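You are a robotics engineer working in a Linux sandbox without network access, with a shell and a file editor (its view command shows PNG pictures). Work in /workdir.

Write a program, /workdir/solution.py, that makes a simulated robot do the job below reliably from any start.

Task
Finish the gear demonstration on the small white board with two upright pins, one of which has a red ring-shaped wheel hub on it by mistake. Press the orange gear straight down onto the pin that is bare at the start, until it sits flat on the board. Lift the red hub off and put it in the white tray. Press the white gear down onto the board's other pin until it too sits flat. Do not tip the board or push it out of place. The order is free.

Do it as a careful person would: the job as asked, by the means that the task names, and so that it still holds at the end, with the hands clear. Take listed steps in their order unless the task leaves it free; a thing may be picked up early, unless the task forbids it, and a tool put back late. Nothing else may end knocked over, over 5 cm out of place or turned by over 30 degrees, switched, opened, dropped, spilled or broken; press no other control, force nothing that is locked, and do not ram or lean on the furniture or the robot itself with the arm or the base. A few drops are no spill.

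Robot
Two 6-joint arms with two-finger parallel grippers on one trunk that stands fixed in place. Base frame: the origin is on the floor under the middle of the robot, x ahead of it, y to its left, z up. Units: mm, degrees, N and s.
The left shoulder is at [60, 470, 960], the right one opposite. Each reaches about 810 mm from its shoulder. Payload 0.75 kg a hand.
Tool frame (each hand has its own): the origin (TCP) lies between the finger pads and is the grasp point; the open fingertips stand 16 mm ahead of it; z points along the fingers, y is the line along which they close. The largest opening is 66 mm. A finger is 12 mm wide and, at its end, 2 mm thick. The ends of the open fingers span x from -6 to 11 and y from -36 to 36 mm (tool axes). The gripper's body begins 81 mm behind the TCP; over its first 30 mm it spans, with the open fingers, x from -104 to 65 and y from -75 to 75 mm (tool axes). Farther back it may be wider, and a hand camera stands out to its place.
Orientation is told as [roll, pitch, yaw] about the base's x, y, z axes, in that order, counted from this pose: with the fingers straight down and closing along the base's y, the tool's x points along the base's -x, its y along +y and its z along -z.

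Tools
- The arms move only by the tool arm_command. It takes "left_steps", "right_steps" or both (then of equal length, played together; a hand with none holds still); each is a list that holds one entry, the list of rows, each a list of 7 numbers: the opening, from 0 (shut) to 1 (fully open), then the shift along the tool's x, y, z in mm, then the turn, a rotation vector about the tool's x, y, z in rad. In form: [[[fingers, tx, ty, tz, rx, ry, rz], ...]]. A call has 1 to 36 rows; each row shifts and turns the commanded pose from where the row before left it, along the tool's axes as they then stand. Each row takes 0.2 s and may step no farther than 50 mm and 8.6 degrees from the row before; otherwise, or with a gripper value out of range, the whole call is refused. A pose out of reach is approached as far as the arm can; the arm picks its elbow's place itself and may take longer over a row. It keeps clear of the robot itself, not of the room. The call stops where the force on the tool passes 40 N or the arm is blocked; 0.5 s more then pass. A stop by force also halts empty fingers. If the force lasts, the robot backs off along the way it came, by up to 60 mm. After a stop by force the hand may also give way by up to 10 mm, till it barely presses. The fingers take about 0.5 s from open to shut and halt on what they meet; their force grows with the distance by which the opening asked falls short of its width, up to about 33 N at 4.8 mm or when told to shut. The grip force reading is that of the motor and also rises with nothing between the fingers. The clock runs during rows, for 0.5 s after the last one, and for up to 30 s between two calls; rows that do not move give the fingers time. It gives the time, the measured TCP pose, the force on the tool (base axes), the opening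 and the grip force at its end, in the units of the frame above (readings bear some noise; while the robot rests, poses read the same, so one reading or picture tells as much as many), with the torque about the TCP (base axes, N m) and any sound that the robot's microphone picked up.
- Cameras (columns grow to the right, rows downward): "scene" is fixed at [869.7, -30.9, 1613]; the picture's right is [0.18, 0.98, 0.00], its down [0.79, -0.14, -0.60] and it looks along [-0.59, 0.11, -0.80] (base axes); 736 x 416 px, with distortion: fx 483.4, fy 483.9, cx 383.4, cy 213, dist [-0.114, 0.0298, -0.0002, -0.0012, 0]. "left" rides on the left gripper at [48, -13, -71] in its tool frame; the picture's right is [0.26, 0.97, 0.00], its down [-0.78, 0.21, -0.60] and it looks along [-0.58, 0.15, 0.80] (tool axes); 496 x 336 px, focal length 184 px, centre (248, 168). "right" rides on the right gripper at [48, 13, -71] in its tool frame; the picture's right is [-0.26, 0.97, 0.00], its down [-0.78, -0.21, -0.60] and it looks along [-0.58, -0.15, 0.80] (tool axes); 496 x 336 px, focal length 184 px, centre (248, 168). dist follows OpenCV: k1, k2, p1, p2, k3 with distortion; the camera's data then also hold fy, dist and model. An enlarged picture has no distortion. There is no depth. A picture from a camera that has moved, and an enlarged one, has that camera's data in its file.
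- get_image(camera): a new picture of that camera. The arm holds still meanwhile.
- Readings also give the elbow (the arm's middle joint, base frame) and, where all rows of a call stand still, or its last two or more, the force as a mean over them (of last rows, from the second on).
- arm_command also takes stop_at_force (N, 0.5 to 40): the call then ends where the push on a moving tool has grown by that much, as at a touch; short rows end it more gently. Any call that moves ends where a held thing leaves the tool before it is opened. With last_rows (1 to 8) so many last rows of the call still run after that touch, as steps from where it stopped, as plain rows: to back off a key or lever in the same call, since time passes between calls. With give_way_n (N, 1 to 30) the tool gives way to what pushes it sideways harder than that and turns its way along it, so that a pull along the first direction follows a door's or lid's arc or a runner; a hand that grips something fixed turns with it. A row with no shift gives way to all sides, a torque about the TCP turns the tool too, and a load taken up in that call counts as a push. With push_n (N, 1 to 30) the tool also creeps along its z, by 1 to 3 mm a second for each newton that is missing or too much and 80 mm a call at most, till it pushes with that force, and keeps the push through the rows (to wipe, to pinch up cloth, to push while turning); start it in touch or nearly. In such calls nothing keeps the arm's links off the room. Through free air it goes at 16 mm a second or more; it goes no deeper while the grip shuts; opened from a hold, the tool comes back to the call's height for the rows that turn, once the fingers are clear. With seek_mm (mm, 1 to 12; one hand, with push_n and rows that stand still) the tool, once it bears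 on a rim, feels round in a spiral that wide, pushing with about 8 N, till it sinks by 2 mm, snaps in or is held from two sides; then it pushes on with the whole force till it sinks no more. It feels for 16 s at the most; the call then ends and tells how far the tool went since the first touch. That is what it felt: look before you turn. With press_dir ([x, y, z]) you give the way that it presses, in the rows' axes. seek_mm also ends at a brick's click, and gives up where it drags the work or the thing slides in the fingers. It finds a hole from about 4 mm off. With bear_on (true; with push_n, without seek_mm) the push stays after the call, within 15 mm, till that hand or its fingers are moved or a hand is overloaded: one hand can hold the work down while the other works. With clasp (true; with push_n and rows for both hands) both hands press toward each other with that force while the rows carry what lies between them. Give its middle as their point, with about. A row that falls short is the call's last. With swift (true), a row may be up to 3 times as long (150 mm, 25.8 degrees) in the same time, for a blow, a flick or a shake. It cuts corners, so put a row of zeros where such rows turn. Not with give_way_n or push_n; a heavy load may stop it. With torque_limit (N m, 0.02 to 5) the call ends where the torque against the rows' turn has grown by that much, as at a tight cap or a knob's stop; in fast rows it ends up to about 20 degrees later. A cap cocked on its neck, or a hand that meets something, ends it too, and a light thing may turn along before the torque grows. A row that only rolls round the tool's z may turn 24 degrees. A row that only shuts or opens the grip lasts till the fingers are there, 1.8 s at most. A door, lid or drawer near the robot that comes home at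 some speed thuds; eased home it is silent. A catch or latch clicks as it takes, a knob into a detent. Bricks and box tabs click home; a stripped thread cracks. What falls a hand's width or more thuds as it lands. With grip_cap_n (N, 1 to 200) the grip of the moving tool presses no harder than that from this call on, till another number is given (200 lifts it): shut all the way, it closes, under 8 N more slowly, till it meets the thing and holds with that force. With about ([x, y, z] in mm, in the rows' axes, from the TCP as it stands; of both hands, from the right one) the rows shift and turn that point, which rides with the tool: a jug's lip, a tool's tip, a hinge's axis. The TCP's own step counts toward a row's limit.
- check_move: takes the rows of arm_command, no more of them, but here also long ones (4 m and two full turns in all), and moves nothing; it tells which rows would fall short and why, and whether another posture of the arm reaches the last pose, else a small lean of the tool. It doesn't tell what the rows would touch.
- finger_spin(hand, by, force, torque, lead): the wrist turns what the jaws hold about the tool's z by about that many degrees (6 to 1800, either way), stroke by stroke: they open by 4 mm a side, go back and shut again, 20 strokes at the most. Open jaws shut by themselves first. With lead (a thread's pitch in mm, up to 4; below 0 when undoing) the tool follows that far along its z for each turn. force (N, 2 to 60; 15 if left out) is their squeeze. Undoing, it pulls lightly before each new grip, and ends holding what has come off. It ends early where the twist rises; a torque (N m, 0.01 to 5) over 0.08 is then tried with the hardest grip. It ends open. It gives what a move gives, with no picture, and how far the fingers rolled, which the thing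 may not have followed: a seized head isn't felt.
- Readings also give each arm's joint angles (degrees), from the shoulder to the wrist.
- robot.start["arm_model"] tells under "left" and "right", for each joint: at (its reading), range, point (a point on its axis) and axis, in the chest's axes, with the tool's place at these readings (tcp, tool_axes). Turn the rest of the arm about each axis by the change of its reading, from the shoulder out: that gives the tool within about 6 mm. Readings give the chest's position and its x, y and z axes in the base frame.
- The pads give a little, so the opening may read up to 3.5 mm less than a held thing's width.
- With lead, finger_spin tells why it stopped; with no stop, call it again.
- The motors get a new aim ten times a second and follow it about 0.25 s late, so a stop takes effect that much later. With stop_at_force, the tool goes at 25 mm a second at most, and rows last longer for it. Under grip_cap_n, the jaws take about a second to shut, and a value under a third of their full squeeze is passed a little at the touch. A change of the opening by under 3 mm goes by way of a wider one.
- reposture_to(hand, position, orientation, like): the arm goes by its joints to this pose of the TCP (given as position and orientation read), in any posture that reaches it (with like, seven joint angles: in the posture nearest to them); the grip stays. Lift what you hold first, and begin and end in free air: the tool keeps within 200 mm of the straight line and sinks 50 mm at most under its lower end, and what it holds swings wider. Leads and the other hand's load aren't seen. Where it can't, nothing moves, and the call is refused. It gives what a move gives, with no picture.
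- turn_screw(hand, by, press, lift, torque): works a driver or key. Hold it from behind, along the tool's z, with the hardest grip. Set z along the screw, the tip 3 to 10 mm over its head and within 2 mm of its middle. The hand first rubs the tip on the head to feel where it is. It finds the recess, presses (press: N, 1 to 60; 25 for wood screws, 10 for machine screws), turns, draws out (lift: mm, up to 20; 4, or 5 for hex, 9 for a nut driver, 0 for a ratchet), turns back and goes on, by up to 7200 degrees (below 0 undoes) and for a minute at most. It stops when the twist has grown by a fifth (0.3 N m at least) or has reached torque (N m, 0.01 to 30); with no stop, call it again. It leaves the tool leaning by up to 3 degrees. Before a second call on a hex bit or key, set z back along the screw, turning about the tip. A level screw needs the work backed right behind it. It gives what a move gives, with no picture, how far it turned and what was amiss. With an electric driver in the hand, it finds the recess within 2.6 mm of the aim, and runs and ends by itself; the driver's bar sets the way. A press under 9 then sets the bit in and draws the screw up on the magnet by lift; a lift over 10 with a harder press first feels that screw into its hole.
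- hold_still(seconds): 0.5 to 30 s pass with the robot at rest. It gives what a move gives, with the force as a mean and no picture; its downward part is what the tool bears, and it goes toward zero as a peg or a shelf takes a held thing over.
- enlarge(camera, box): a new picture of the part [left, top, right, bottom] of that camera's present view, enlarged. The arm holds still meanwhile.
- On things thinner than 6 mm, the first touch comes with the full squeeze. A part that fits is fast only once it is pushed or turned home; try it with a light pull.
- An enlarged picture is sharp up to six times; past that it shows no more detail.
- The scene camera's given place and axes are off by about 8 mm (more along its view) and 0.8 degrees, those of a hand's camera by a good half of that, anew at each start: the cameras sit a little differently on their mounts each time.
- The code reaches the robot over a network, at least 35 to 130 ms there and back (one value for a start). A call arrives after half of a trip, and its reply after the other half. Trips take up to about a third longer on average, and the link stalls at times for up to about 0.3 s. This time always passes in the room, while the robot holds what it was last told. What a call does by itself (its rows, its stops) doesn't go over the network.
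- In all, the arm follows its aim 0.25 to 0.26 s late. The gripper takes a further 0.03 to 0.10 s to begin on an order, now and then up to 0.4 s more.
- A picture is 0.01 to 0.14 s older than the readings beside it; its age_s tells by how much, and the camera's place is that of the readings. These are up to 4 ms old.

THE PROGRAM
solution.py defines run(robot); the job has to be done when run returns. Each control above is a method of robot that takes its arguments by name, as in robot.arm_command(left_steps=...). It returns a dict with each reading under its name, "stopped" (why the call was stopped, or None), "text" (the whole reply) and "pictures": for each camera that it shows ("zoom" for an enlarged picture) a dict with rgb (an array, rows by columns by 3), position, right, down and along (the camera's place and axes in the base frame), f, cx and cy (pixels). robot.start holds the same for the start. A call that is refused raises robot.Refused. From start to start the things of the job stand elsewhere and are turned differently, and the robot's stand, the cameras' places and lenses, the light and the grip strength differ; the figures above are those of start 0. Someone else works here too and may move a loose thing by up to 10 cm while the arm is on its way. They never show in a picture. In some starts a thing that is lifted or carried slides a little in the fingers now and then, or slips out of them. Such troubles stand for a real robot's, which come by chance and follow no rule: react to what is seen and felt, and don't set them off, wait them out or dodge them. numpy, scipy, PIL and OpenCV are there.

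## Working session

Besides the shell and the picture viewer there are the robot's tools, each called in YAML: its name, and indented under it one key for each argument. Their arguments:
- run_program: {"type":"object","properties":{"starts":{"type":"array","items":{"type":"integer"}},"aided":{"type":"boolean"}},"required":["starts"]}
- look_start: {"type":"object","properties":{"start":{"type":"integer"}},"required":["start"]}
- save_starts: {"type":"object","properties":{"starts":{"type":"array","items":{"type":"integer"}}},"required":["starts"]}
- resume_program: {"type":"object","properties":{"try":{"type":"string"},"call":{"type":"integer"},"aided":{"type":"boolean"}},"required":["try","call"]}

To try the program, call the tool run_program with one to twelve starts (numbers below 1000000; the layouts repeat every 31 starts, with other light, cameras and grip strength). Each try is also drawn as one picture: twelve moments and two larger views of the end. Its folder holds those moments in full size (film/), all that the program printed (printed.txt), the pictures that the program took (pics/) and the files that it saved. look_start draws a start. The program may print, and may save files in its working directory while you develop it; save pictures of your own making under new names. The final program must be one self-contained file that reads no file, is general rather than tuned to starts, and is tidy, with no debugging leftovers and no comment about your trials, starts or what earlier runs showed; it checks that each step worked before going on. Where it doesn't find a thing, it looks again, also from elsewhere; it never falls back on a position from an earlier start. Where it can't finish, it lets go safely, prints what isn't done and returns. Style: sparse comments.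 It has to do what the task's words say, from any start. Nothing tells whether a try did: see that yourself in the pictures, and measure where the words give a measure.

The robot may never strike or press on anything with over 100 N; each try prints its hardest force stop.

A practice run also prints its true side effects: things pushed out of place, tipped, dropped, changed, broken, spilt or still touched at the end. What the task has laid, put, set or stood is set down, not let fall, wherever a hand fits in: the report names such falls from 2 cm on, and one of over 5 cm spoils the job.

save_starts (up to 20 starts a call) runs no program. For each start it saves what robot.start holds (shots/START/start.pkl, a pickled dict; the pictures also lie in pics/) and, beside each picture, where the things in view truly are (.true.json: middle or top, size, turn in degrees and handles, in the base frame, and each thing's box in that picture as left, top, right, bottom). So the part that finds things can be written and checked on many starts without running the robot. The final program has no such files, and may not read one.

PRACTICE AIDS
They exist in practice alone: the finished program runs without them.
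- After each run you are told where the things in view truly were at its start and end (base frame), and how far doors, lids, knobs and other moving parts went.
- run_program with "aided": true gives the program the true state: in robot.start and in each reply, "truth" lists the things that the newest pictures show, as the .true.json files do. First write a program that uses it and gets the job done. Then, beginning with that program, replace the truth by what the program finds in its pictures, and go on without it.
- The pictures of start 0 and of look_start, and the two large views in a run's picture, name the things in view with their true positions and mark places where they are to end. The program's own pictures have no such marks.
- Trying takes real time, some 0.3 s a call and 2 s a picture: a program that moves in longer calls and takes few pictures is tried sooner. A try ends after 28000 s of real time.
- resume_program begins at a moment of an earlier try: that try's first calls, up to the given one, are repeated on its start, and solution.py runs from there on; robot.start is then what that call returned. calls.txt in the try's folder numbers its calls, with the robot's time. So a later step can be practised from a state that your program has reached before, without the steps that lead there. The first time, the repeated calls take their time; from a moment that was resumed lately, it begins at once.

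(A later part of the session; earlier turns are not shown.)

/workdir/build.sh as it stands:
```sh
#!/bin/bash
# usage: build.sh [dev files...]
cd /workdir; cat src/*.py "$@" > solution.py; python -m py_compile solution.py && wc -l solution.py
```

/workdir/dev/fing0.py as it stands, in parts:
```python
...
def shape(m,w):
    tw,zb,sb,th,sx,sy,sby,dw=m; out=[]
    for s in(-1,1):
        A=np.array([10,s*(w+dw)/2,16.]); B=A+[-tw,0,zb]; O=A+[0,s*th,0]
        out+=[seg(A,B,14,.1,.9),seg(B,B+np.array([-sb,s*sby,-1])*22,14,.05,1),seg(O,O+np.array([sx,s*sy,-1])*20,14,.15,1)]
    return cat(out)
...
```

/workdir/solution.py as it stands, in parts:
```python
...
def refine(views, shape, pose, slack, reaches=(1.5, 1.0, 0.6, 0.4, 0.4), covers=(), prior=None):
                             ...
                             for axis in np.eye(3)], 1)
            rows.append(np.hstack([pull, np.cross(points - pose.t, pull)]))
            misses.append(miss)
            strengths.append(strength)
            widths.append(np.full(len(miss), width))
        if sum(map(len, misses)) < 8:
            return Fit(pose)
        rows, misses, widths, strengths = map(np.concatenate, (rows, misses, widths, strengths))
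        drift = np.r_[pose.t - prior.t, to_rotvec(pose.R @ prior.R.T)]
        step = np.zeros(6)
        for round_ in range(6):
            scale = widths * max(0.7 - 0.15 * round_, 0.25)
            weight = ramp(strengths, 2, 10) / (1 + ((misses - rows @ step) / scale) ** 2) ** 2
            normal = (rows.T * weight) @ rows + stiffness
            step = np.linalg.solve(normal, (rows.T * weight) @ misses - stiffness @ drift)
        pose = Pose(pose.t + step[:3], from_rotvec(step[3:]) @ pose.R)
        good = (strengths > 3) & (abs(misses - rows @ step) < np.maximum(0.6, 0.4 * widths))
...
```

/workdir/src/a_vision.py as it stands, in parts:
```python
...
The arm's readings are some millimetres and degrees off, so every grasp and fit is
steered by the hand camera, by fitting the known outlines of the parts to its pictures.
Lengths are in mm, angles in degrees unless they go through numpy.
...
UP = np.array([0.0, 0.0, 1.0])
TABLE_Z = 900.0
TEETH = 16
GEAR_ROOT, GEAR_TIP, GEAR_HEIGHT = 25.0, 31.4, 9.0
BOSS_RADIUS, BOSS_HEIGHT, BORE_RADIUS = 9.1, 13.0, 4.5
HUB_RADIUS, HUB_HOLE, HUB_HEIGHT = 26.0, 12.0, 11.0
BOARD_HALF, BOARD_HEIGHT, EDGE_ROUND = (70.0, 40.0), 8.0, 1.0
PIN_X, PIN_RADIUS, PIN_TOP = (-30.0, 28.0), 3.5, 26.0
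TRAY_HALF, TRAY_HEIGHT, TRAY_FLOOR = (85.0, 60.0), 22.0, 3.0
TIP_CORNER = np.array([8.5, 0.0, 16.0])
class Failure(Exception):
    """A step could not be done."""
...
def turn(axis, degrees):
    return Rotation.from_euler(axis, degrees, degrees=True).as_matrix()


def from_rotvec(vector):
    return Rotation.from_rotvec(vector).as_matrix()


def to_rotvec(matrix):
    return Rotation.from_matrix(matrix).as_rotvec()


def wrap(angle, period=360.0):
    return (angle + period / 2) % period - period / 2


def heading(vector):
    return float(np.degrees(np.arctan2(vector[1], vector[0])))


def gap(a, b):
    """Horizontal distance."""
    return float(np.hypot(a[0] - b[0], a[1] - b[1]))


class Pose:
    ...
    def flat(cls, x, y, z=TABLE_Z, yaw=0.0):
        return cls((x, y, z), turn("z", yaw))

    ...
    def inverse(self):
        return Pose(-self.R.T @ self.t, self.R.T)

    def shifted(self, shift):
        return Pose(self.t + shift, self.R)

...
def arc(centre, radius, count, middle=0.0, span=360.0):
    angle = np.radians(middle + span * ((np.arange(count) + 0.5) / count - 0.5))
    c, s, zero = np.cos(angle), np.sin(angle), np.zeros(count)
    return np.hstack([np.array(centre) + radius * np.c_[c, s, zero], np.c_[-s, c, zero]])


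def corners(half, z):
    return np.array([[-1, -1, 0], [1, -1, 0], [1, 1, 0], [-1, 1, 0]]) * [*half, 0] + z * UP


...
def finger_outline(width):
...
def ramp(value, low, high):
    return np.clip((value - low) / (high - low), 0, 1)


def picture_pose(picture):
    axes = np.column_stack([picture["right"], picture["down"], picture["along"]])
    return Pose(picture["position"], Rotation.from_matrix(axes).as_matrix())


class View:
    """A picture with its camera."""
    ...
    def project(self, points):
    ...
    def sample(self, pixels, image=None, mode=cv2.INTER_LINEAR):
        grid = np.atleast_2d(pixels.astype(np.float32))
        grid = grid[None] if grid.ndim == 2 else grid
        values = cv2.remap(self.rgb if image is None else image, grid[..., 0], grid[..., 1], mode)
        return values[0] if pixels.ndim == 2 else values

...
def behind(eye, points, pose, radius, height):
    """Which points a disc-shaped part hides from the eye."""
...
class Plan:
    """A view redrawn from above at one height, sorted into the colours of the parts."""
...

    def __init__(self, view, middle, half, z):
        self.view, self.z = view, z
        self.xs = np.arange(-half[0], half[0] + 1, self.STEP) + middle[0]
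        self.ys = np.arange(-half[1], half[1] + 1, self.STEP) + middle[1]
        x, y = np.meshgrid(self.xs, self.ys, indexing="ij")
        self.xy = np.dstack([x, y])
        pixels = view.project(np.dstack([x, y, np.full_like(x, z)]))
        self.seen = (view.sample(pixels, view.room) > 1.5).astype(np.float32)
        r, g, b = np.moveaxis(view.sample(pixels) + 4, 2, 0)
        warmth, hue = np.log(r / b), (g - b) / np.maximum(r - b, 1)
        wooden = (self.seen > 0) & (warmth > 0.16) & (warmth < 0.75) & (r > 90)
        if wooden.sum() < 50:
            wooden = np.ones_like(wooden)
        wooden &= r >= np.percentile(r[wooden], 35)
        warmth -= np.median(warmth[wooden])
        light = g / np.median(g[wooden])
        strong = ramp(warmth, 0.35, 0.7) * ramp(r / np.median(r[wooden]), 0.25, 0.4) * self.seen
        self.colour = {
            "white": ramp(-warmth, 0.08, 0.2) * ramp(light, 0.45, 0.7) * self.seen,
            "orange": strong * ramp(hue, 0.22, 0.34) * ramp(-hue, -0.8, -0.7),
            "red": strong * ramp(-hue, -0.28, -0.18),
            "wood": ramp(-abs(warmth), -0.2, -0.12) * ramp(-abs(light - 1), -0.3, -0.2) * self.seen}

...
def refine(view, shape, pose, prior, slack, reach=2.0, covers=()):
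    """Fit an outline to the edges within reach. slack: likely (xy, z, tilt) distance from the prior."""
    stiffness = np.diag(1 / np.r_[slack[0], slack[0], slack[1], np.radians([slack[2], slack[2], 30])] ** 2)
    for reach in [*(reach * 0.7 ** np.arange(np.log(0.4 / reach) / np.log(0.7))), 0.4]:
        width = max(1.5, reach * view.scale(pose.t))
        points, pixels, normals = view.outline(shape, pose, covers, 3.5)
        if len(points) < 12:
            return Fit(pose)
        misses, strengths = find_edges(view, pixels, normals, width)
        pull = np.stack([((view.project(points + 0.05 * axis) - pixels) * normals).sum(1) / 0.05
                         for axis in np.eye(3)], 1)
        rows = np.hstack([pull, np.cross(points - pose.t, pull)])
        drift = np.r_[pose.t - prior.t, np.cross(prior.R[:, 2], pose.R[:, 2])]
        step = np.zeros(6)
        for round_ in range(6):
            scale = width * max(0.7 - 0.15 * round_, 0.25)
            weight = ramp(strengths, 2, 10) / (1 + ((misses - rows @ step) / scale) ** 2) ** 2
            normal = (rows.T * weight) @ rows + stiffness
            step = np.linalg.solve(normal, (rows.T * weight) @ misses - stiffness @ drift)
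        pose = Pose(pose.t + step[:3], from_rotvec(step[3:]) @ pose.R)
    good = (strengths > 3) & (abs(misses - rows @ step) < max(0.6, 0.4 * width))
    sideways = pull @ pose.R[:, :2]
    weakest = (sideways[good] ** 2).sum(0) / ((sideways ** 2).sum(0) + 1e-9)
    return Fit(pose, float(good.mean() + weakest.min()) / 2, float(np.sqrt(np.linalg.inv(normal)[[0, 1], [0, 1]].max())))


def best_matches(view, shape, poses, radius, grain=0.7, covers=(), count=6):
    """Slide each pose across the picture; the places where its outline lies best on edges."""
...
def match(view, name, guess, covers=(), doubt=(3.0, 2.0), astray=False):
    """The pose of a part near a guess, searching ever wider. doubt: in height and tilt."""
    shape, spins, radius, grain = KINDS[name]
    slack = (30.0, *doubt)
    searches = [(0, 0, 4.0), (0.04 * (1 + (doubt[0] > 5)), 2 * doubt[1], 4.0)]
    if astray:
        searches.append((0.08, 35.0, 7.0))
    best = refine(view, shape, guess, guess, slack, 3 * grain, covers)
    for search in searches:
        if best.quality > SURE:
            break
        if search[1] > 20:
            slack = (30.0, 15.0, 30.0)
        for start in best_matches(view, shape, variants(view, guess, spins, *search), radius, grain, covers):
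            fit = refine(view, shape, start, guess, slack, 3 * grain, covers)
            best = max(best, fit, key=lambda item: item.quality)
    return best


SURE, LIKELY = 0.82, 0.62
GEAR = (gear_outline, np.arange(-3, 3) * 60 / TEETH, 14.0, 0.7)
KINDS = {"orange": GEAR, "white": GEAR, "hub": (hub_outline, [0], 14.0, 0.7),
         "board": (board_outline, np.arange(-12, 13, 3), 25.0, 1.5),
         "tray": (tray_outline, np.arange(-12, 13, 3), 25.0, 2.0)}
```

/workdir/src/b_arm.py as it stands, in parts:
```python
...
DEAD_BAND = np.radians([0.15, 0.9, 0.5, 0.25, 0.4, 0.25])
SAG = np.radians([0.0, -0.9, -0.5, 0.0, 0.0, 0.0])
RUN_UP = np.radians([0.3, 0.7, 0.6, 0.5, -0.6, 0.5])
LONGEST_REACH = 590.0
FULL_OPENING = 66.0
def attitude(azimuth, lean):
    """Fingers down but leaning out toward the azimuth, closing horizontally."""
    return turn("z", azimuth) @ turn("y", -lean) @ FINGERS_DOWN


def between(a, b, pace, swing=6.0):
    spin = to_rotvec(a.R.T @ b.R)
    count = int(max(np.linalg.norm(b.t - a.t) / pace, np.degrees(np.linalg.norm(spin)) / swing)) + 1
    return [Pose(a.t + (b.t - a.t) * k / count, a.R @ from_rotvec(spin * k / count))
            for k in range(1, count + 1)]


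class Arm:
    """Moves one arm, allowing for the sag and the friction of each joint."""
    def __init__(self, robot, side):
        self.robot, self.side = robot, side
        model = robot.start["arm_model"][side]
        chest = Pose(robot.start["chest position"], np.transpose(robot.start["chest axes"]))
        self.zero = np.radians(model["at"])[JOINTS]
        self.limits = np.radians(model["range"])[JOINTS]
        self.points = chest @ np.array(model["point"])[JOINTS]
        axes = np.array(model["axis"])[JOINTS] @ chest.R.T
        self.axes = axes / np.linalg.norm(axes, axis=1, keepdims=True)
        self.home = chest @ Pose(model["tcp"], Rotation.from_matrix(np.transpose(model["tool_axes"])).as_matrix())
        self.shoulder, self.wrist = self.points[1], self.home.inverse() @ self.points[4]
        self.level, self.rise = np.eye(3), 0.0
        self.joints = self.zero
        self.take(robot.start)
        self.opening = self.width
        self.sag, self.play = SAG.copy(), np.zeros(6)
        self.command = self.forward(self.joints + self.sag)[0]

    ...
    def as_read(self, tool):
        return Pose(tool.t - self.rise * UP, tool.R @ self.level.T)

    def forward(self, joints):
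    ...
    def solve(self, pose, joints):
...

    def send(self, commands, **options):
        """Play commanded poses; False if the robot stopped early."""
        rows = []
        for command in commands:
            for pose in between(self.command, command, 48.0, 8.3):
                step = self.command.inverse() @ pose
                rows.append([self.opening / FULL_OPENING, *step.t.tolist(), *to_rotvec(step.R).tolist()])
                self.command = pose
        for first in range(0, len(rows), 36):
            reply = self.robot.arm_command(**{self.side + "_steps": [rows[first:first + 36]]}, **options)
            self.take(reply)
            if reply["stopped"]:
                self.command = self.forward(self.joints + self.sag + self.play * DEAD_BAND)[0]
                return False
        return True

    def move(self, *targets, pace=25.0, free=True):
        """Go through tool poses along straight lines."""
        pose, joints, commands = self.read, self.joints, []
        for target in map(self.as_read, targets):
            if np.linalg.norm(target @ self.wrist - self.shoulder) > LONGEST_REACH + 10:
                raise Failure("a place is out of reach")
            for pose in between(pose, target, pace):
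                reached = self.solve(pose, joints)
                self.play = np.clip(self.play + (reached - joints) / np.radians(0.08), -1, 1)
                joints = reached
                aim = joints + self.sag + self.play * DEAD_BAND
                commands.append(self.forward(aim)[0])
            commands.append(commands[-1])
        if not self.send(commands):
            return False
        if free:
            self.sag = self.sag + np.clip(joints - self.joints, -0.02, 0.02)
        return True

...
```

```bash
cd /workdir; python - <<'EOF'
s=open('src/b_arm.py').read()
s=s.replace("RUN_UP = np.radians([0.3, 0.7, 0.6, 0.5, -0.6, 0.5])\nLONGEST_REACH = 590.0","RUN_UP = np.radians([0.9, 1.2, 1.4, 1.3, -1.5, 1.3])\nEASY_REACH, LONGEST_REACH = 578.0, 597.0")
a=s.index('    def move(self, *targets')
s=s[:a]+'''    def follow(self, path, free=True):
        """Go through joint positions, one to a row."""
        commands, before = [], self.joints
        for joints in path:
            self.play = np.clip(self.play + (joints - before) / np.radians(0.08), -1, 1)
            commands.append(self.forward(joints + self.sag + self.play * DEAD_BAND)[0])
            before = joints
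        self.send(commands)
        if free:
            self.sag = self.sag + 0.8 * np.clip(path[-1] - self.joints, -0.02, 0.02)

    def path(self, targets, pace):
        pose, path = self.read, [self.joints]
        for target in targets:
            if self.stretch(target) > LONGEST_REACH:
                raise Failure("a place is out of reach")
            for pose in between(pose, self.as_read(target), pace):
                path.append(self.solve(pose, path[-1]))
            path.append(path[-1])
        return path[1:]

    def move(self, *targets, pace=25.0, free=True):
        """Go through tool poses along straight lines."""
        self.follow(self.path(targets, pace), free)

    def settle(self, *targets):
        """Like move, but every joint arrives turning as in a descent, which makes the arm repeat well."""
        path = self.path(targets, 25.0)[:-1]
        end = path.pop()
        self.follow(path + [end - share * RUN_UP for share in (1, 1, 1, 0.6, 0.35, 0.18, 0.08, 0.03, 0, 0)])

    def lower(self, depth, pace=2.5):
        """Go straight down; the soft joints turn any excess into about a newton per mm."""
        self.send(between(self.command, self.command.shifted(-depth * UP), pace) + [self.command.shifted(-depth * UP)])

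    def unload(self):
        """Stay put, but stop pressing."""
        self.send([self.forward(self.joints + self.sag + 0.5 * self.play * DEAD_BAND)[0]] * 2)

    def grip(self, opening, rows=4):
        self.opening = opening
        self.send([self.command] * rows)
'''
s=s.replace('''        """Play commanded poses; False if the robot stopped early."""
        rows = []''','''        rows = []''').replace("def send(self, commands, **options):","def send(self, commands):")
s=s.replace('''[rows[first:first + 36]]}, **options)''','''[rows[first:first + 36]]})''')
s=s.replace('''                return False
        return True

    def follow''','''                raise Failure(f"the {self.side} arm was stopped: {reply['stopped']}")

    def follow''')
s=s.replace("self.opening = self.width\n","self.opening = FULL_OPENING\n")
open('src/b_arm.py','w').write(s)
EOF
cat > src/c_eye.py <<'EOF'


# ---------------------------------------------------------------- hand and its camera

def enclose(pixels, size):
    """The smallest useful zoom box around pixels."""
    size = np.array(size, float)
    low, high = np.clip(pixels.min(0), 0, size), np.clip(pixels.max(0), 0, size)
    half = size * np.clip(((high - low) / size).max(), 1 / 6, 1) / 2
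    middle = np.clip((low + high) / 2, half, size - half)
    return [int(round(edge)) for edge in (*(middle - half), *(middle + half))]


def ring(pose, radius):
    return pose @ np.vstack([arc(z * UP, radius, 16)[:, :3] for z in (0, BOSS_HEIGHT)])


class Hand(Arm):
    def __init__(self, robot, side):
        super().__init__(robot, side)
        self.lens = robot.start["pictures"][side]
        self.mount = self.given_mount = self.read.inverse() @ picture_pose(self.lens)
        self.calibrated = self.levelled = self.parked = False
        self.holding, self.held = None, None

    @property
    def load(self):
        """Where the held part is."""
        return self.tool @ self.held

    def view(self, picture):
        self.read = picture_pose(picture) @ self.given_mount.inverse()
        self.joints = self.solve(self.read, self.joints)
        return View(picture, self.tool @ self.mount)

    def snapshot(self):
        return self.view(self.robot.get_image(camera=self.side)["pictures"][self.side])

    def zoom(self, points):
        local = (self.tool @ self.mount).inverse() @ points
        pixels = local[:, :2] / np.maximum(local[:, 2:], 10) * self.lens["f"] + [self.lens["cx"], self.lens["cy"]]
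        box = enclose(pixels, self.lens["rgb"].shape[1::-1])
        return self.view(self.robot.enlarge(camera=self.side, box=box)["pictures"]["zoom"])

    def calibrate(self):
        """Find where the camera truly sits, from the outline of the open fingertips."""
        view = self.zoom(ring(self.tool @ Pose(TIP_CORNER - [4, 0, 14]), 42))
        shade = view.rgb.max(2)
        view.rgb = np.dstack([100 * ramp(shade / np.percentile(shade, 75), 0.25, 0.55)] * 3).astype(np.float32)
        view.room[4:-4, 4:-4] = 10
        outline = finger_outline(self.width)
        start = best_matches(view, lambda eye: outline, [self.tool], 12)[0]
        fit = refine(view, lambda eye: outline, start, self.tool, (10, 10, 0.4, 0.4), 6)
        self.calibrated = fit.quality > SURE
        if self.calibrated:
            self.mount = fit.pose.inverse() @ view.camera

    def relevel(self, seen, known):
        """Correct the hand's height and tilt so that a seen part gets those of the known pose."""
        tool = self.tool
        spin = rotation_onto(seen.R[:, 2], known.R[:, 2])
        place = tool.t + spin @ (seen.t - tool.t)
        self.level = self.read.R.T @ spin @ tool.R
        self.rise += known.t[2] - place[2]
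        self.levelled = True
        return Pose((*place[:2], known.t[2]), spin @ seen.R)
EOF
python - <<'EOF'
s=open('/workdir/src/a_vision.py').read()
s=s.replace('''def wrap(angle''','''def rotation_onto(a, b):
    axis = np.cross(a, b)
    return from_rotvec(axis * np.arctan2(np.linalg.norm(axis), a @ b) / max(np.linalg.norm(axis), 1e-9))


def wrap(angle''')
s=s.replace('''slack: likely (xy, z, tilt) distance from the prior."""
    stiffness = np.diag(1 / np.r_[slack[0], slack[0], slack[1], np.radians([slack[2], slack[2], 30])] ** 2)''','''slack: likely (xy, z, tilt, yaw) distance from the prior."""
    stiffness = np.diag(1 / np.r_[slack[0], slack[0], slack[1], np.radians([slack[2], *slack[2:]])] ** 2)''')
s=s.replace("np.cross(prior.R[:, 2], pose.R[:, 2])]","to_rotvec(pose.R @ prior.R.T)]")
s=s.replace("slack = (30.0, *doubt)","slack = (30.0, *doubt, 30.0)").replace("slack = (30.0, 15.0, 30.0)","slack = (30.0, 15.0, 30.0, 30.0)")
s=s.replace('''    def __init__(self, view, middle, half, z):''','''    def __init__(self, view, middle, half, z, covers=()):''')
s=s.replace('''        pixels = view.project(np.dstack([x, y, np.full_like(x, z)]))
        self.seen = (view.sample(pixels, view.room) > 1.5).astype(np.float32)
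''','''        points = np.dstack([x, y, np.full_like(x, z)])
        pixels = view.project(points)
        self.seen = (view.sample(pixels, view.room) > 1.5).astype(np.float32)
        for cover in covers:
            self.seen *= ~behind(view.camera.t, points.reshape(-1, 3), *cover).reshape(x.shape)
''')
open('/workdir/src/a_vision.py','w').write(s)
EOF
cat > src/d_job.py <<'EOF'


# ---------------------------------------------------------------- the job

GEAR_PIN = {"orange": PIN_X[0], "white": PIN_X[1]}
DISCS = {"orange": (GEAR_TIP, GEAR_HEIGHT), "white": (GEAR_TIP, GEAR_HEIGHT), "hub": (HUB_RADIUS, HUB_HEIGHT)}
BOXES = {"board": (BOARD_HALF, BOARD_HEIGHT), "tray": (TRAY_HALF, TRAY_HEIGHT)}
BODY = {"orange": GEAR_ROOT, "white": GEAR_ROOT, "hub": HUB_RADIUS}
PAD, TOE = np.array([3.5, 0.0, 14.0]), np.array([11.0, 0.0, 17.2])
TOE_CLEARANCE = 1.8
CARRY_Z = TABLE_Z + PIN_TOP + 16
LEANS = (10, 15, 20, 25, 30, 35)
WORK_MIDDLE, WORK_HALF = (480, 0), (270, 560)
ATTEMPTS = 9


def grasp_pose(part, azimuth, lean):
    """The tool pose with the pads astride a disc and the fingertips just clear of what it lies on."""
    R = attitude(azimuth, lean)
    t = -R @ PAD
    t[2] = TOE_CLEARANCE - (R @ TOE)[2]
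    return Pose(part.t, rotation_onto(UP, part.R[:, 2])) @ Pose(t, R)


def at_height(pose, z):
    return Pose.flat(*pose.t[:2], z, pose.yaw)


class Job:
    def __init__(self, robot):
        self.robot = robot
        self.hands = [Hand(robot, "left"), Hand(robot, "right")]
        self.parts = {}
        self.table = None
        self.riding = {}
        self.bad_spots = []
        self.done = set()

    # ------------------------------------------------------------ where things are

    def note(self, name, pose):
        self.parts[name] = pose
        self.riding.pop(name, None)
        if name == "board":
            self.parts.update({rider: pose @ place for rider, place in self.riding.items()})
        elif name in DISCS:
            place = self.parts["board"].inverse() @ pose
            if all(abs(place.t[:2]) < BOARD_HALF) and place.t[2] > BOARD_HEIGHT / 2:
                self.riding[name] = place

    def goal(self, name):
        if name == "hub":
            return self.parts["tray"] @ Pose(TRAY_FLOOR * UP)
        return self.parts["board"] @ Pose((GEAR_PIN[name], 0, BOARD_HEIGHT))

    def covers(self, hand, name):
        """The discs that may hide a part from a hand's camera."""
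        poses = {other: hand.load if other == hand.holding else self.parts[other]
                 for other in DISCS if other != name and (other == hand.holding or other in self.riding)}
        covers = [(pose, DISCS[other][0] + 1, DISCS[other][1]) for other, pose in poses.items()]
        return covers + [(pose, BOSS_RADIUS, BOSS_HEIGHT) for other, pose in poses.items() if other != "hub"]

    def clearance(self, points, name, flare=0.0):
        """Distance of points at a part's underside from all other things, less a flare with their height."""
        room = np.full(len(points), 1000.0)
        for other, pose in self.parts.items():
            local = pose.inverse() @ points
            size, height = DISCS.get(other) or BOXES[other]
            if other in DISCS:
                distance = np.hypot(local[:, 0], local[:, 1]) - size
            else:
                distance = np.linalg.norm(np.maximum(abs(local[:, :2]) - size, 0), axis=1)
                if other == "tray":
                    distance += np.maximum((size - abs(local[:, :2])).min(1) - 7, 0)
            above = height - local[:, 2]
            if other != name:
                room = np.where(above > 2, np.minimum(room, distance - flare * above), room)
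        return room

    def overview(self, names):
        """Rough places from the scene camera; returns the names that were not seen."""
        view = View(self.robot.get_image(camera="scene")["pictures"]["scene"])
        plan = Plan(view, WORK_MIDDLE, WORK_HALF, TABLE_Z + 10)
        return [name for name in names if not self.spot(plan, name)]

    def spot(self, plan, name):
        """Take the likeliest place of a part in a plan as its rough pose."""
        known = self.parts.get(name)
        candidates = plan.candidates(name)
        if name == "board" and known is None:
            hub = plan.candidates("hub")[0][1:3]
            candidates = [(score, x, y, yaw + 180 * (abs(wrap(heading(np.subtract(hub, (x, y))) - yaw)) > 90))
                          for score, x, y, yaw in candidates if gap((x, y), hub) < BOARD_HALF[0]]
        if not candidates or candidates[0][0] < 0.45:
            return False
        _, x, y, yaw = candidates[0]
        if known is not None:
            yaw = known.yaw + wrap(yaw - known.yaw, 180)
        pose = Pose.flat(x, y, TABLE_Z, yaw)
        if name in DISCS:
            for box, floor in (("board", BOARD_HEIGHT), ("tray", TRAY_FLOOR)):
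                if box in self.parts and all(abs(self.parts[box].inverse() @ pose.t)[:2] < BOXES[box][0]):
                    pose = at_height(pose, TABLE_Z + floor)
        self.note(name, pose)
        return True

    def survey(self):
        missing = ["board", "tray", *DISCS]
        for outward in (0, 25, -20):
            for hand in self.hands:
                self.park(hand, outward)
            missing = self.overview(missing)
            if not missing:
                break
        else:
            raise Failure("could not find: " + ", ".join(missing))
        footprints = [self.parts[name] @ corners(BOXES[name][0], 0) for name in BOXES]
        footprints += [ring(self.parts[name], BODY[name]) for name in DISCS]
        self.table = cv2.convexHull(np.vstack(footprints)[:, :2].astype(np.float32))

    def extent(self, name):
        """Points around a part, for framing it."""
        if name in DISCS:
            return ring(self.parts[name], DISCS[name][0] + 13)
        half, height = BOXES[name]
        return self.parts[name] @ np.vstack([corners(np.add(half, 15), z) for z in (0, height)])

    def see(self, hand, name, view=None, astray=False):
        """Measure a part that lies about where it is expected."""
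        known = self.parts[name]
        view = view or hand.zoom(self.extent(name))
        doubt = (3.0, 2.0) if hand.levelled else (10.0, 4.0)
        fit = match(view, name, known, self.covers(hand, name), doubt, astray)
        if fit.quality < LIKELY or fit.spread > 1.0 or not has_colour(view, name, fit.pose):
            return False
        pose = fit.pose
        rest = min((TABLE_Z + z for z in (0, TRAY_FLOOR, BOARD_HEIGHT) if z == 0 or name in DISCS),
                   key=lambda z: abs(z - pose.t[2]))
        if not hand.levelled or name in BOXES:
            pose = hand.relevel(pose, known)
        elif pose.tilt < 3 and abs(pose.t[2] - known.t[2]) < 4 and known.tilt < 0.01:
            pose = hand.relevel(pose, known)
        self.note(name, pose)
        return True

    def see_load(self, hand, view=None):
        """Measure how the held part sits in the fingers."""
        name = hand.holding
        if hand.width > 2 * BODY[name] - 12:
            view = view or hand.zoom(ring(hand.load, DISCS[name][0] + 12))
            fit = match(view, name, hand.load, astray=True)
            if fit.quality > LIKELY and np.linalg.norm(hand.tool.inverse() @ fit.pose.t - PAD) < 25:
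                hand.held = hand.tool.inverse() @ fit.pose
                return
        raise Failure(f"lost hold of the {name}")

    def hover(self, hand, name, point=None):
        """Go to where the camera sees a part between the fingers."""
        point = self.parts[name].t if point is None else point
        azimuth = hand.azimuth(point)
        if hand.holding:
            lean = np.degrees(np.arccos(-hand.tool.R[2, 2]))
            pose = grasp_pose(Pose((*point[:2], CARRY_Z + 25)), azimuth, lean)
        else:
            pose = grasp_pose(Pose((*point[:2], max(point[2], TABLE_Z + BOARD_HEIGHT))), azimuth,
                              self.lean(hand, point) or LEANS[-2])
            pose = pose.shifted(-pose.R[:, 2] * (50 if name in DISCS else 105))
        while hand.stretch(pose) > EASY_REACH + 8:
            pose = pose.shifted(-5 * turn("z", azimuth)[:, 0])
        self.travel(hand, pose)

    def locate(self, hand, name):
        """Find a part: where it was, else nearby, else anywhere in the scene camera's view."""
        last = self.parts[name]
        for detour in (None, None, (70, 70), (70, -70), (-70, 70), (-70, -70)):
            if detour:
                self.note(name, last)
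            self.hover(hand, name, last.t + [*detour, 0] if detour else None)
            if not hand.calibrated and not hand.holding:
                hand.calibrate()
            if not detour and self.see(hand, name):
                return
            for _ in range(2):
                plan = Plan(hand.snapshot(), self.parts[name].t, (165, 165), TABLE_Z + BOXES.get(name, (0, 9))[1],
                            self.covers(hand, name))
                if not self.spot(plan, name):
                    break
                self.hover(hand, name)
                if self.see(hand, name, astray=name in DISCS):
                    return
            if not detour:
                if not hand.holding:
                    self.park(hand)
                self.overview([name])
        raise Failure(f"could not find the {name}")

    # ------------------------------------------------------------ moving about

    def travel(self, hand, pose):
        """Rise clear of everything, then go to a pose."""
        tool = hand.tool
        lift = CARRY_Z - (hand.load.t[2] if hand.holding else (tool @ TOE)[2])
        stops = [tool.shifted(lift * UP)] if lift > 4 and gap(tool.t, pose.t) > 6 else []
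        hand.parked = False
        hand.move(*stops, pose, pace=20 if hand.holding else 30)

    def park(self, hand, outward=0):
        azimuth = (outward - 15) * np.sign(hand.shoulder[1])
        point = hand.shoulder + 270 * turn("z", azimuth)[:, 0]
        pose = Pose((*point[:2], TABLE_Z + 190), attitude(azimuth, 5))
        if not hand.parked or outward:
            if hand.tool.t[2] < TABLE_Z + 100:
                self.travel(hand, hand.tool.shifted(40 * UP - 60 * hand.tool.R[:, 2]))
            hand.move(pose, pace=40)
        hand.parked = True

    def lean(self, hand, *points):
        """The least lean of the fingers with which a hand reaches all the points."""
        for lean in LEANS:
            poses = [grasp_pose(Pose((*point[:2], CARRY_Z)), hand.azimuth(point), lean) for point in points]
            if max(map(hand.stretch, poses)) < EASY_REACH:
                return lean
        return None

    def roomiest(self, hand, name, poses, opening):
        """Of several tool poses at a part, one in reach that leaves room around the fingers."""
        def merit(pose):
            fingers = pose @ [[x, s * (opening / 2 + 3), TOE[2]] for x in (-4, TOE[0]) for s in (-1, 1)]
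            fingers[:, 2] = (pose @ TOE)[2] - TOE_CLEARANCE
            stretch = hand.stretch(pose.shifted((CARRY_Z - fingers[0, 2]) * UP))
            aside = abs(wrap(heading(-pose.R[:, 0]) - hand.azimuth(pose.t)))
            return (min(self.clearance(fingers, name, 0.55).min(), 3) - 0.05 * aside
                    - 10 * max(stretch - EASY_REACH - 10, 0))
        return max(poses, key=merit)

    def free_spot(self, name, hands):
        """A clear place on the table that the hands reach."""
        (left, low), (right, high) = self.table[:, 0].min(0), self.table[:, 0].max(0)
        points = np.array([(x, y, TABLE_Z) for x in np.arange(left, right, 10) for y in np.arange(low, high, 10)
                           if cv2.pointPolygonTest(self.table, (float(x), float(y)), True) > 8
                           and all(gap((x, y), spot) > 50 for spot in self.bad_spots)])
        farthest = np.max([np.linalg.norm(points[:, :2] - hand.shoulder[:2], axis=1) for hand in hands], axis=0)
        merit = np.minimum(self.clearance(points, name), 62) - 0.02 * farthest - 0.5 * np.maximum(farthest - 645, 0)
        return Pose(points[merit.argmax()])

    # ------------------------------------------------------------ handling

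    def pick(self, hand, name, lean):
        opening = 2 * BODY[name] + 12
        hand.opening = opening
        radial = hand.azimuth(self.parts[name].t)
        grasp = self.roomiest(hand, name, [grasp_pose(self.parts[name], radial + aside, lean)
                                           for aside in range(-90, 91, 5)], opening)
        azimuth = heading(-grasp.R[:, 0])
        for _ in range(4):
            hand.settle(grasp.shifted(14 * UP))
            if not self.see(hand, name):
                raise Failure(f"the {name} is not where it was")
            grasp = grasp_pose(self.parts[name], azimuth, lean)
            if gap(grasp.t, hand.tool.t) < 2 and np.linalg.norm(to_rotvec(grasp.R.T @ hand.tool.R)) < 0.025:
                break
        else:
            raise Failure(f"could not line up with the {name}")
        hand.lower(hand.tool.t[2] - grasp.t[2], 4)
        if hand.tool.t[2] - grasp.t[2] > 0.7:
            hand.lower(min(hand.tool.t[2] - grasp.t[2], 3))
        if hand.tool.t[2] - grasp.t[2] > 2.5:
            raise Failure(f"the fingers met something beside the {name}")
        hand.holding, hand.held = name, hand.tool.inverse() @ self.parts[name]
        hand.grip(0, 5)
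        if abs(hand.width + 1.5 - 2 * BODY[name]) > 4:
            raise Failure(f"the grip on the {name} is wrong")
        self.riding.pop(name, None)
        hand.move(hand.tool.shifted((CARRY_Z - hand.load.t[2]) * UP), pace=8)
        self.see_load(hand)

    def poses_over(self, hand, name, place, yaws):
        """The best tool pose that lays the held part at a place, turned to one of the yaws."""
        poses = [Pose(place.t, turn("z", yaw)) @ hand.held.inverse() for yaw in yaws]
        return self.roomiest(hand, name, poses, 2 * BODY[name] + 7)

    def release(self, hand):
        name, load = hand.holding, hand.load
        hand.unload()
        hand.grip(2 * BODY[name] + 7)
        hand.holding = None
        hand.move(hand.tool.shifted(22 * UP), pace=6)
        hand.opening = FULL_OPENING
        return load

    def set_down(self, hand, place):
        """Lower the held part onto a level surface and let go once that bears it."""
        name = hand.holding
        yaw = (self.poses_over(hand, name, place, range(0, 360, 5)) @ hand.held).yaw
        self.travel(hand, Pose.flat(*place.t[:2], CARRY_Z, yaw) @ hand.held.inverse())
        self.see_load(hand)
        hand.move(Pose.flat(*place.t[:2], place.t[2] + 6, yaw) @ hand.held.inverse(), pace=6, free=False)
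        for _ in range(5):
            before = hand.tool.t[2]
            depth = np.clip(hand.load.t[2] - place.t[2] + 1, 3, 7)
            hand.lower(depth)
            if before - hand.tool.t[2] < 1.2:
                break
        if abs(hand.load.t[2] - place.t[2]) > 5:
            self.bad_spots.append(place.t)
            raise Failure(f"no level place for the {name}")
        self.note(name, at_height(self.release(hand), place.t[2]))

    def see_over(self, hand, box):
        """Measure the held part and the board or tray under it in one picture."""
        view = hand.zoom(np.vstack([self.extent(box), ring(hand.load, GEAR_TIP + 5)]))
        self.see_load(hand, view)
        return self.see(hand, box, view)

    def meshing_yaws(self, name):
        others = [self.riding[gear].yaw for gear in GEAR_PIN if gear != name and gear in self.riding]
        if not others:
            return np.arange(0, 360, 5)
        return self.parts["board"].yaw - others[0] + (np.arange(TEETH) + 0.5) * 360 / TEETH

    def mount(self, hand):
        """Line the held gear's bore up with its pin and press it down onto the board."""
        name = hand.holding
        pin_top = TABLE_Z + PIN_TOP

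        def over_pin(z):
            aim = self.poses_over(hand, name, self.goal(name), self.meshing_yaws(name))
            return aim.shifted((z - TABLE_Z - BOARD_HEIGHT) * UP)

        self.travel(hand, over_pin(CARRY_Z))
        for _ in range(10):
            if not self.see_over(hand, "board"):
                self.locate(hand, "board")
                self.travel(hand, over_pin(CARRY_Z))
                continue
            load = hand.load
            if gap(load.t, self.goal(name).t) > 0.5 or load.tilt > 1.2 or not 0.5 < load.t[2] - pin_top < 5:
                hand.settle(over_pin(pin_top + 2.5))
                continue
            hand.lower(load.t[2] - pin_top + 7)
            if hand.load.t[2] < pin_top - 3.5:
                break
            hand.settle(over_pin(pin_top + 2.5))
        else:
            raise Failure(f"the {name} gear did not find its pin")
        seat = TABLE_Z + BOARD_HEIGHT
        hand.lower(hand.load.t[2] - seat + 1.5)
        for _ in range(4):
            if self.see_over(hand, "board") and hand.load.t[2] - seat < 0.5:
                break
            hand.lower(3)
        self.note(name, self.release(hand))

    def put_in_tray(self, hand):
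        self.travel(hand, self.poses_over(hand, "hub", self.goal("hub"), range(0, 360, 5))
                    .shifted((CARRY_Z - TABLE_Z) * UP))
        if not self.see_over(hand, "tray"):
            self.locate(hand, "tray")
        self.set_down(hand, self.goal("hub"))

    def in_place(self, name):
        place = self.goal(name).inverse() @ self.parts[name]
        if name == "hub":
            return all(abs(place.t[:2]) < np.subtract(TRAY_HALF, HUB_RADIUS)) and place.t[2] < 3 and place.tilt < 5
        return gap(place.t, (0, 0)) < 3 and place.t[2] < 1.5 and place.tilt < 2.5

    def check(self, hand, name):
        """Look whether a part is where it belongs."""
        box = "tray" if name == "hub" else "board"
        self.hover(hand, box)
        view = hand.zoom(self.extent(box))
        if not (self.see(hand, box, view) and self.see(hand, name, view)):
            self.locate(hand, box)
            self.locate(hand, name)
        return self.in_place(name)

    def choose(self, name):
        """The hand for a part, its lean, and whether it reaches the part's goal too."""
        source, goal = self.parts[name].t, self.goal(name).t
        for points in ((source, goal), (source, self.free_spot(name, self.hands).t)):
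            leans = [self.lean(hand, *points) or np.inf for hand in self.hands]
            if min(leans) < np.inf:
                return self.hands[int(np.argmin(leans))], min(leans), points[1] is goal
        raise Failure(f"the {name} is out of reach")

    def let_go(self, hand):
        """After a mishap: put down what is still held and get clear."""
        name = hand.holding
        if name and hand.width > 2 * BODY[name] - 12 and hand.load.t[2] > self.parts[name].t[2] + 5:
            for _ in range(3):
                try:
                    self.set_down(hand, self.free_spot(name, [hand]))
                    break
                except Failure:
                    continue
        if hand.holding:
            self.note(name, at_height(hand.load, TABLE_Z))
            hand.holding = None
        hand.grip(FULL_OPENING)
        self.travel(hand, hand.tool.shifted(max(CARRY_Z - (hand.tool @ TOE)[2], 0) * UP))

    def bring(self, name):
        trouble = None
        for _ in range(ATTEMPTS):
            hand = self.choose(name)[0]
            try:
                for other in self.hands:
                    if other is not hand:
                        self.park(other)
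                if not hand.levelled:
                    self.locate(hand, "tray" if name == "hub" and self.choose(name)[2] else "board")
                self.locate(hand, name)
                chosen, lean, direct = self.choose(name)
                if not self.in_place(name) and chosen is hand:
                    self.pick(hand, name, lean)
                    if not direct:
                        self.set_down(hand, self.free_spot(name, self.hands))
                    elif name == "hub":
                        self.put_in_tray(hand)
                    else:
                        self.mount(hand)
                if self.in_place(name) and self.check(hand, name):
                    self.done.add(name)
                    return
            except Failure as failure:
                trouble = failure
                self.let_go(hand)
        raise Failure(str(trouble or f"the {name} does not stay in place"))


def run(robot):
    job = Job(robot)
    steps = {"orange": "the orange gear is not on its pin", "hub": "the red hub is not in the tray",
             "white": "the white gear is not on its pin"}
    try:
        job.survey()
        for name in steps:
            job.bring(name)
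    except (Failure, robot.Refused) as failure:
        print("Gave up:", failure)
    for hand in job.hands:
        job.park(hand)
    print("Not done: " + "; ".join(text for name, text in steps.items() if name not in job.done)
          if len(job.done) < len(steps) else "Done: both gears sit on their pins and the hub is in the tray.")
EOF
python - <<'EOF'
s=open('/workdir/src/a_vision.py').read()
s=s.replace('''SURE, LIKELY =''','''def has_colour(view, name, pose):
    """Tell the two gears apart."""
    if name not in ("orange", "white"):
        return True
    pixels = view.project(pose @ arc(GEAR_HEIGHT * UP, 18, 24)[:, :3])
    red, _, blue = np.median(view.sample(pixels), axis=0)
    return (red > 1.7 * blue) == (name == "orange")


SURE, LIKELY =''')
open('/workdir/src/a_vision.py','w').write(s)
EOF
cat > dev/hooks.py <<'EOF'


# ================= dev hooks
import pickle, os, time as _time, traceback
np.set_printoptions(precision=2, suppress=True, linewidth=200)
LOG = []
_n = [0]
_T = [0.0]
_out = []
def say(*a):
    _out.append(f'{_T[0]:6.1f} ' + ' '.join(map(str, a)))
def P(pose):
    return f"{np.round(pose.t,2)} yaw {pose.yaw:.1f} tilt {pose.tilt:.2f}"
def dump(view, shape, pose, tag, covers=()):
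    img = cv2.resize(np.clip(view.rgb, 0, 255).astype(np.uint8)[..., ::-1], None, fx=2, fy=2)
    for sh, po in zip(shape, pose) if isinstance(shape, list) else [(shape, pose)]:
        for u in view.outline(sh, po, covers)[1]:
            cv2.circle(img, tuple(int(round((c + .5) * 2 * 4 - 2)) for c in u), 5, (0, 160, 0), -1, cv2.LINE_AA, 2)
    _n[0] += 1
    cv2.putText(img, f'{_n[0]} {tag}', (5, 34), 0, 1.2, (255, 0, 255), 2)
    cv2.imwrite(f'fit{_n[0]:03d}.jpg', img, [cv2.IMWRITE_JPEG_QUALITY, 80])
_match = match
def match(view, name, guess, covers=(), doubt=(3.0, 2.0), astray=False):
    t = _time.process_time()
    f = _match(view, name, guess, covers, doubt, astray)
    t = _time.process_time() - t
    dump(view, KINDS[name][0], f.pose, f'{name} {f.quality:.2f}', covers)
    MATCHES.append(dict(n=_n[0], view=getattr(view, 'index', None), name=name, guess=(guess.t, guess.R), covers=[(c[0].t, c[0].R, c[1], c[2]) for c in covers], doubt=doubt, astray=astray, fit=(f.pose.t, f.pose.R), q=f.quality))
    say(f'  #{_n[0]} {name} q {f.quality:.2f} s {f.spread:.2f}', P(f.pose), 'd', np.round(f.pose.t - guess.t, 1), f'{t:.1f}s')
    return f
MATCHES = []
_take = Arm.take
def take(self, reply):
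    _T[0] = reply['time']; _take(self, reply)
Arm.take = take
_send = Arm.send
def send(self, commands):
    try:
        _send(self, commands)
    finally:
        say(f'     {self.side[0]} n{len(commands)} tool', np.round(self.tool.t, 1), 'cmd-read', np.round(self.command.t - self.read.t, 1), 'F', self.force, 'w', self.width)
Arm.send = send
def _wrapmove(n):
    f = getattr(Arm, n)
    def g(self, *t, **o):
        f(self, *t, **o)
        _out[-1] += f' {n} err {np.round(self.tool.t - t[-1].t, 2)} {np.round(np.degrees(to_rotvec(self.tool.R @ t[-1].R.T)), 1)}'
    setattr(Arm, n, g)
_wrapmove('move'); _wrapmove('settle')
_view = Hand.view
def view(self, picture):
    v = _view(self, picture)
    v.index = len(LOG)
    LOG.append(dict(pic=picture, cam=(v.camera.t, v.camera.R), tool=(self.tool.t, self.tool.R), side=self.side, width=self.width))
    return v
Hand.view = view
def _fmt(x):
    return x.side if isinstance(x, Arm) else P(x) if isinstance(x, Pose) else x if isinstance(x, (str, int, float, list, bool)) else ''
def _trace(cls, n, after=None):
    f = getattr(cls, n)
    def g(self, *a, **k):
        if not after: say(n.upper(), *[_fmt(x) for x in a])
        try:
            r = f(self, *a, **k)
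        except Failure as e:
            say('!! FAIL in', n, e); raise
        if after: say(*after(self, r, *a))
        return r
    setattr(cls, n, g)
for _x in 'bring locate pick set_down mount put_in_tray let_go release check overview'.split(): _trace(Job, _x)
_trace(Hand, 'calibrate', lambda s, r: ('calibrate', s.side, s.calibrated, s.mount.t - s.given_mount.t))
_trace(Job, 'spot', lambda s, r, plan, name: ('  spot', name, r, P(s.parts[name]) if r else '', np.round([c[0] for c in plan.candidates(name)], 2)))
_trace(Job, 'see_over', lambda s, r, h, box: ('  OVER', box, r, 'load-goal', (s.goal(h.holding).inverse() @ h.load).t, f'tilt {h.load.tilt:.2f} held', h.held.t, f'rise {h.rise:.1f}', np.degrees(to_rotvec(h.level))))
_trace(Job, 'in_place', lambda s, r, name: ('  in_place', name, r, P(s.goal(name).inverse() @ s.parts[name])))
def save_log():
    pickle.dump(dict(views=LOG, matches=MATCHES), open('log.pkl', 'wb'))
    open('trace.txt', 'w').write('\n'.join(_out) + '\n')
_run = run
def run(robot):
    try:
        _run(robot)
    except Exception:
        say(traceback.format_exc()); print(traceback.format_exc()[-600:])
    finally:
        save_log()
        print(*[l for l in _out if '!!' in l][:6], sep='\n')
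EOF
./build.sh dev/hooks.py
```

```text
1187 solution.py
```

run_program:
  starts: [0]

```text
start 0: the program ran to its end; ended at 689 s after 632 calls; force stops 0; side effects: none; picture: runs/009_start0/film.png
truly, at the start (base frame, mm): bored gear middle [468.0, 84.0, 904.0], turned -20.0 degrees; first gear pin top [533.0, 170.0, 908.0], turned -90.0 degrees; wheel hub middle [591.0, 166.0, 913.0], turned 0.0 degrees; white sorting tray top [553.0, -70.0, 903.0], turned 0.0 degrees; bored gear middle [425.0, 253.0, 904.0], turned 84.0 degrees; second gear pin top [591.0, 170.0, 908.0], turned -90.0 degrees; gear board middle [563.0, 170.0, 913.0], turned 0.0 degrees; sorting tray middle [553.0, -70.0, 911.0], turned 0.0 degrees; second island drawer middle [486.0, 351.0, 784.0], slid to 0.0 (shut 0.0, open 312.0); third island drawer middle [486.0, -233.0, 784.0], slid to 0.0 (shut 0.0, open 312.0)
truly, at the end (base frame, mm): bored gear middle [532.0, 169.0, 912.0], turned -6.0 degrees; first gear pin top [532.0, 170.0, 908.0], turned -90.0 degrees; wheel hub middle [453.0, 57.0, 905.0], turned -10.0 degrees; white sorting tray top [553.0, -70.0, 903.0], turned 0.0 degrees; bored gear middle [425.0, 253.0, 904.0], turned 84.0 degrees; second gear pin top [590.0, 169.0, 908.0], turned -90.0 degrees; second island drawer middle [486.0, 351.0, 784.0], slid to 0.0 (shut 0.0, open 312.0); glue stick middle [640.0, 450.0, 948.0], turned 0.0 degrees; white printer model dial middle [665.0, -475.0, 940.0], turned to -0.0 degrees (shut 0.0, open 60.0); gear board middle [562.0, 169.0, 913.0], turned 0.0 degrees; third island drawer middle [486.0, -233.0, 784.0], slid to 0.0 (shut 0.0, open 312.0); wheel hub rib middle [464.0, 54.0, 907.0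], slid to -0.0 (shut 0.0, open 2.0); sorting tray middle [553.0, -70.0, 911.0], turned 0.0 degrees
truly, parts that move: second island drawer slides from 0 (shut) to 312 (open) mm: 0 at the start, 0 to 0 on the way, 0 at the end; third island drawer slides from 0 (shut) to 312 (open) mm: 0 at the start, 0 to 0 on the way, 0 at the end; second pull-out board slides from 0 (shut) to 300 (open) mm: 0 at the start, 0 to 0 on the way, 0 at the end; wheel hub rib slides from 0 (shut) to 2 (open) mm: -0 at the start, -0 to -0 on the way, -0 at the end; third pull-out board slides from 0 (shut) to 300 (open) mm: 0 at the start, 0 to 0 on the way, 0 at the end; white printer model dial turns from 0 (shut) to 60 (open) degrees: -0 at the start, -0 to -0 on the way, -0 at the end
Gave up: could not find the tray
Not done: the red hub is not in the tray; the white gear is not on its pin
  54.5 !! FAIL in mount the orange gear did not find its pin
 191.2 !! FAIL in locate could not find the tray
 191.2 !! FAIL in put_in_tray could not find the tray
 259.6 !! FAIL in locate could not find the tray
 259.6 !! FAIL in put_in_tray could not find the tray
 325.8 !! FAIL in locate could not find the tray
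```

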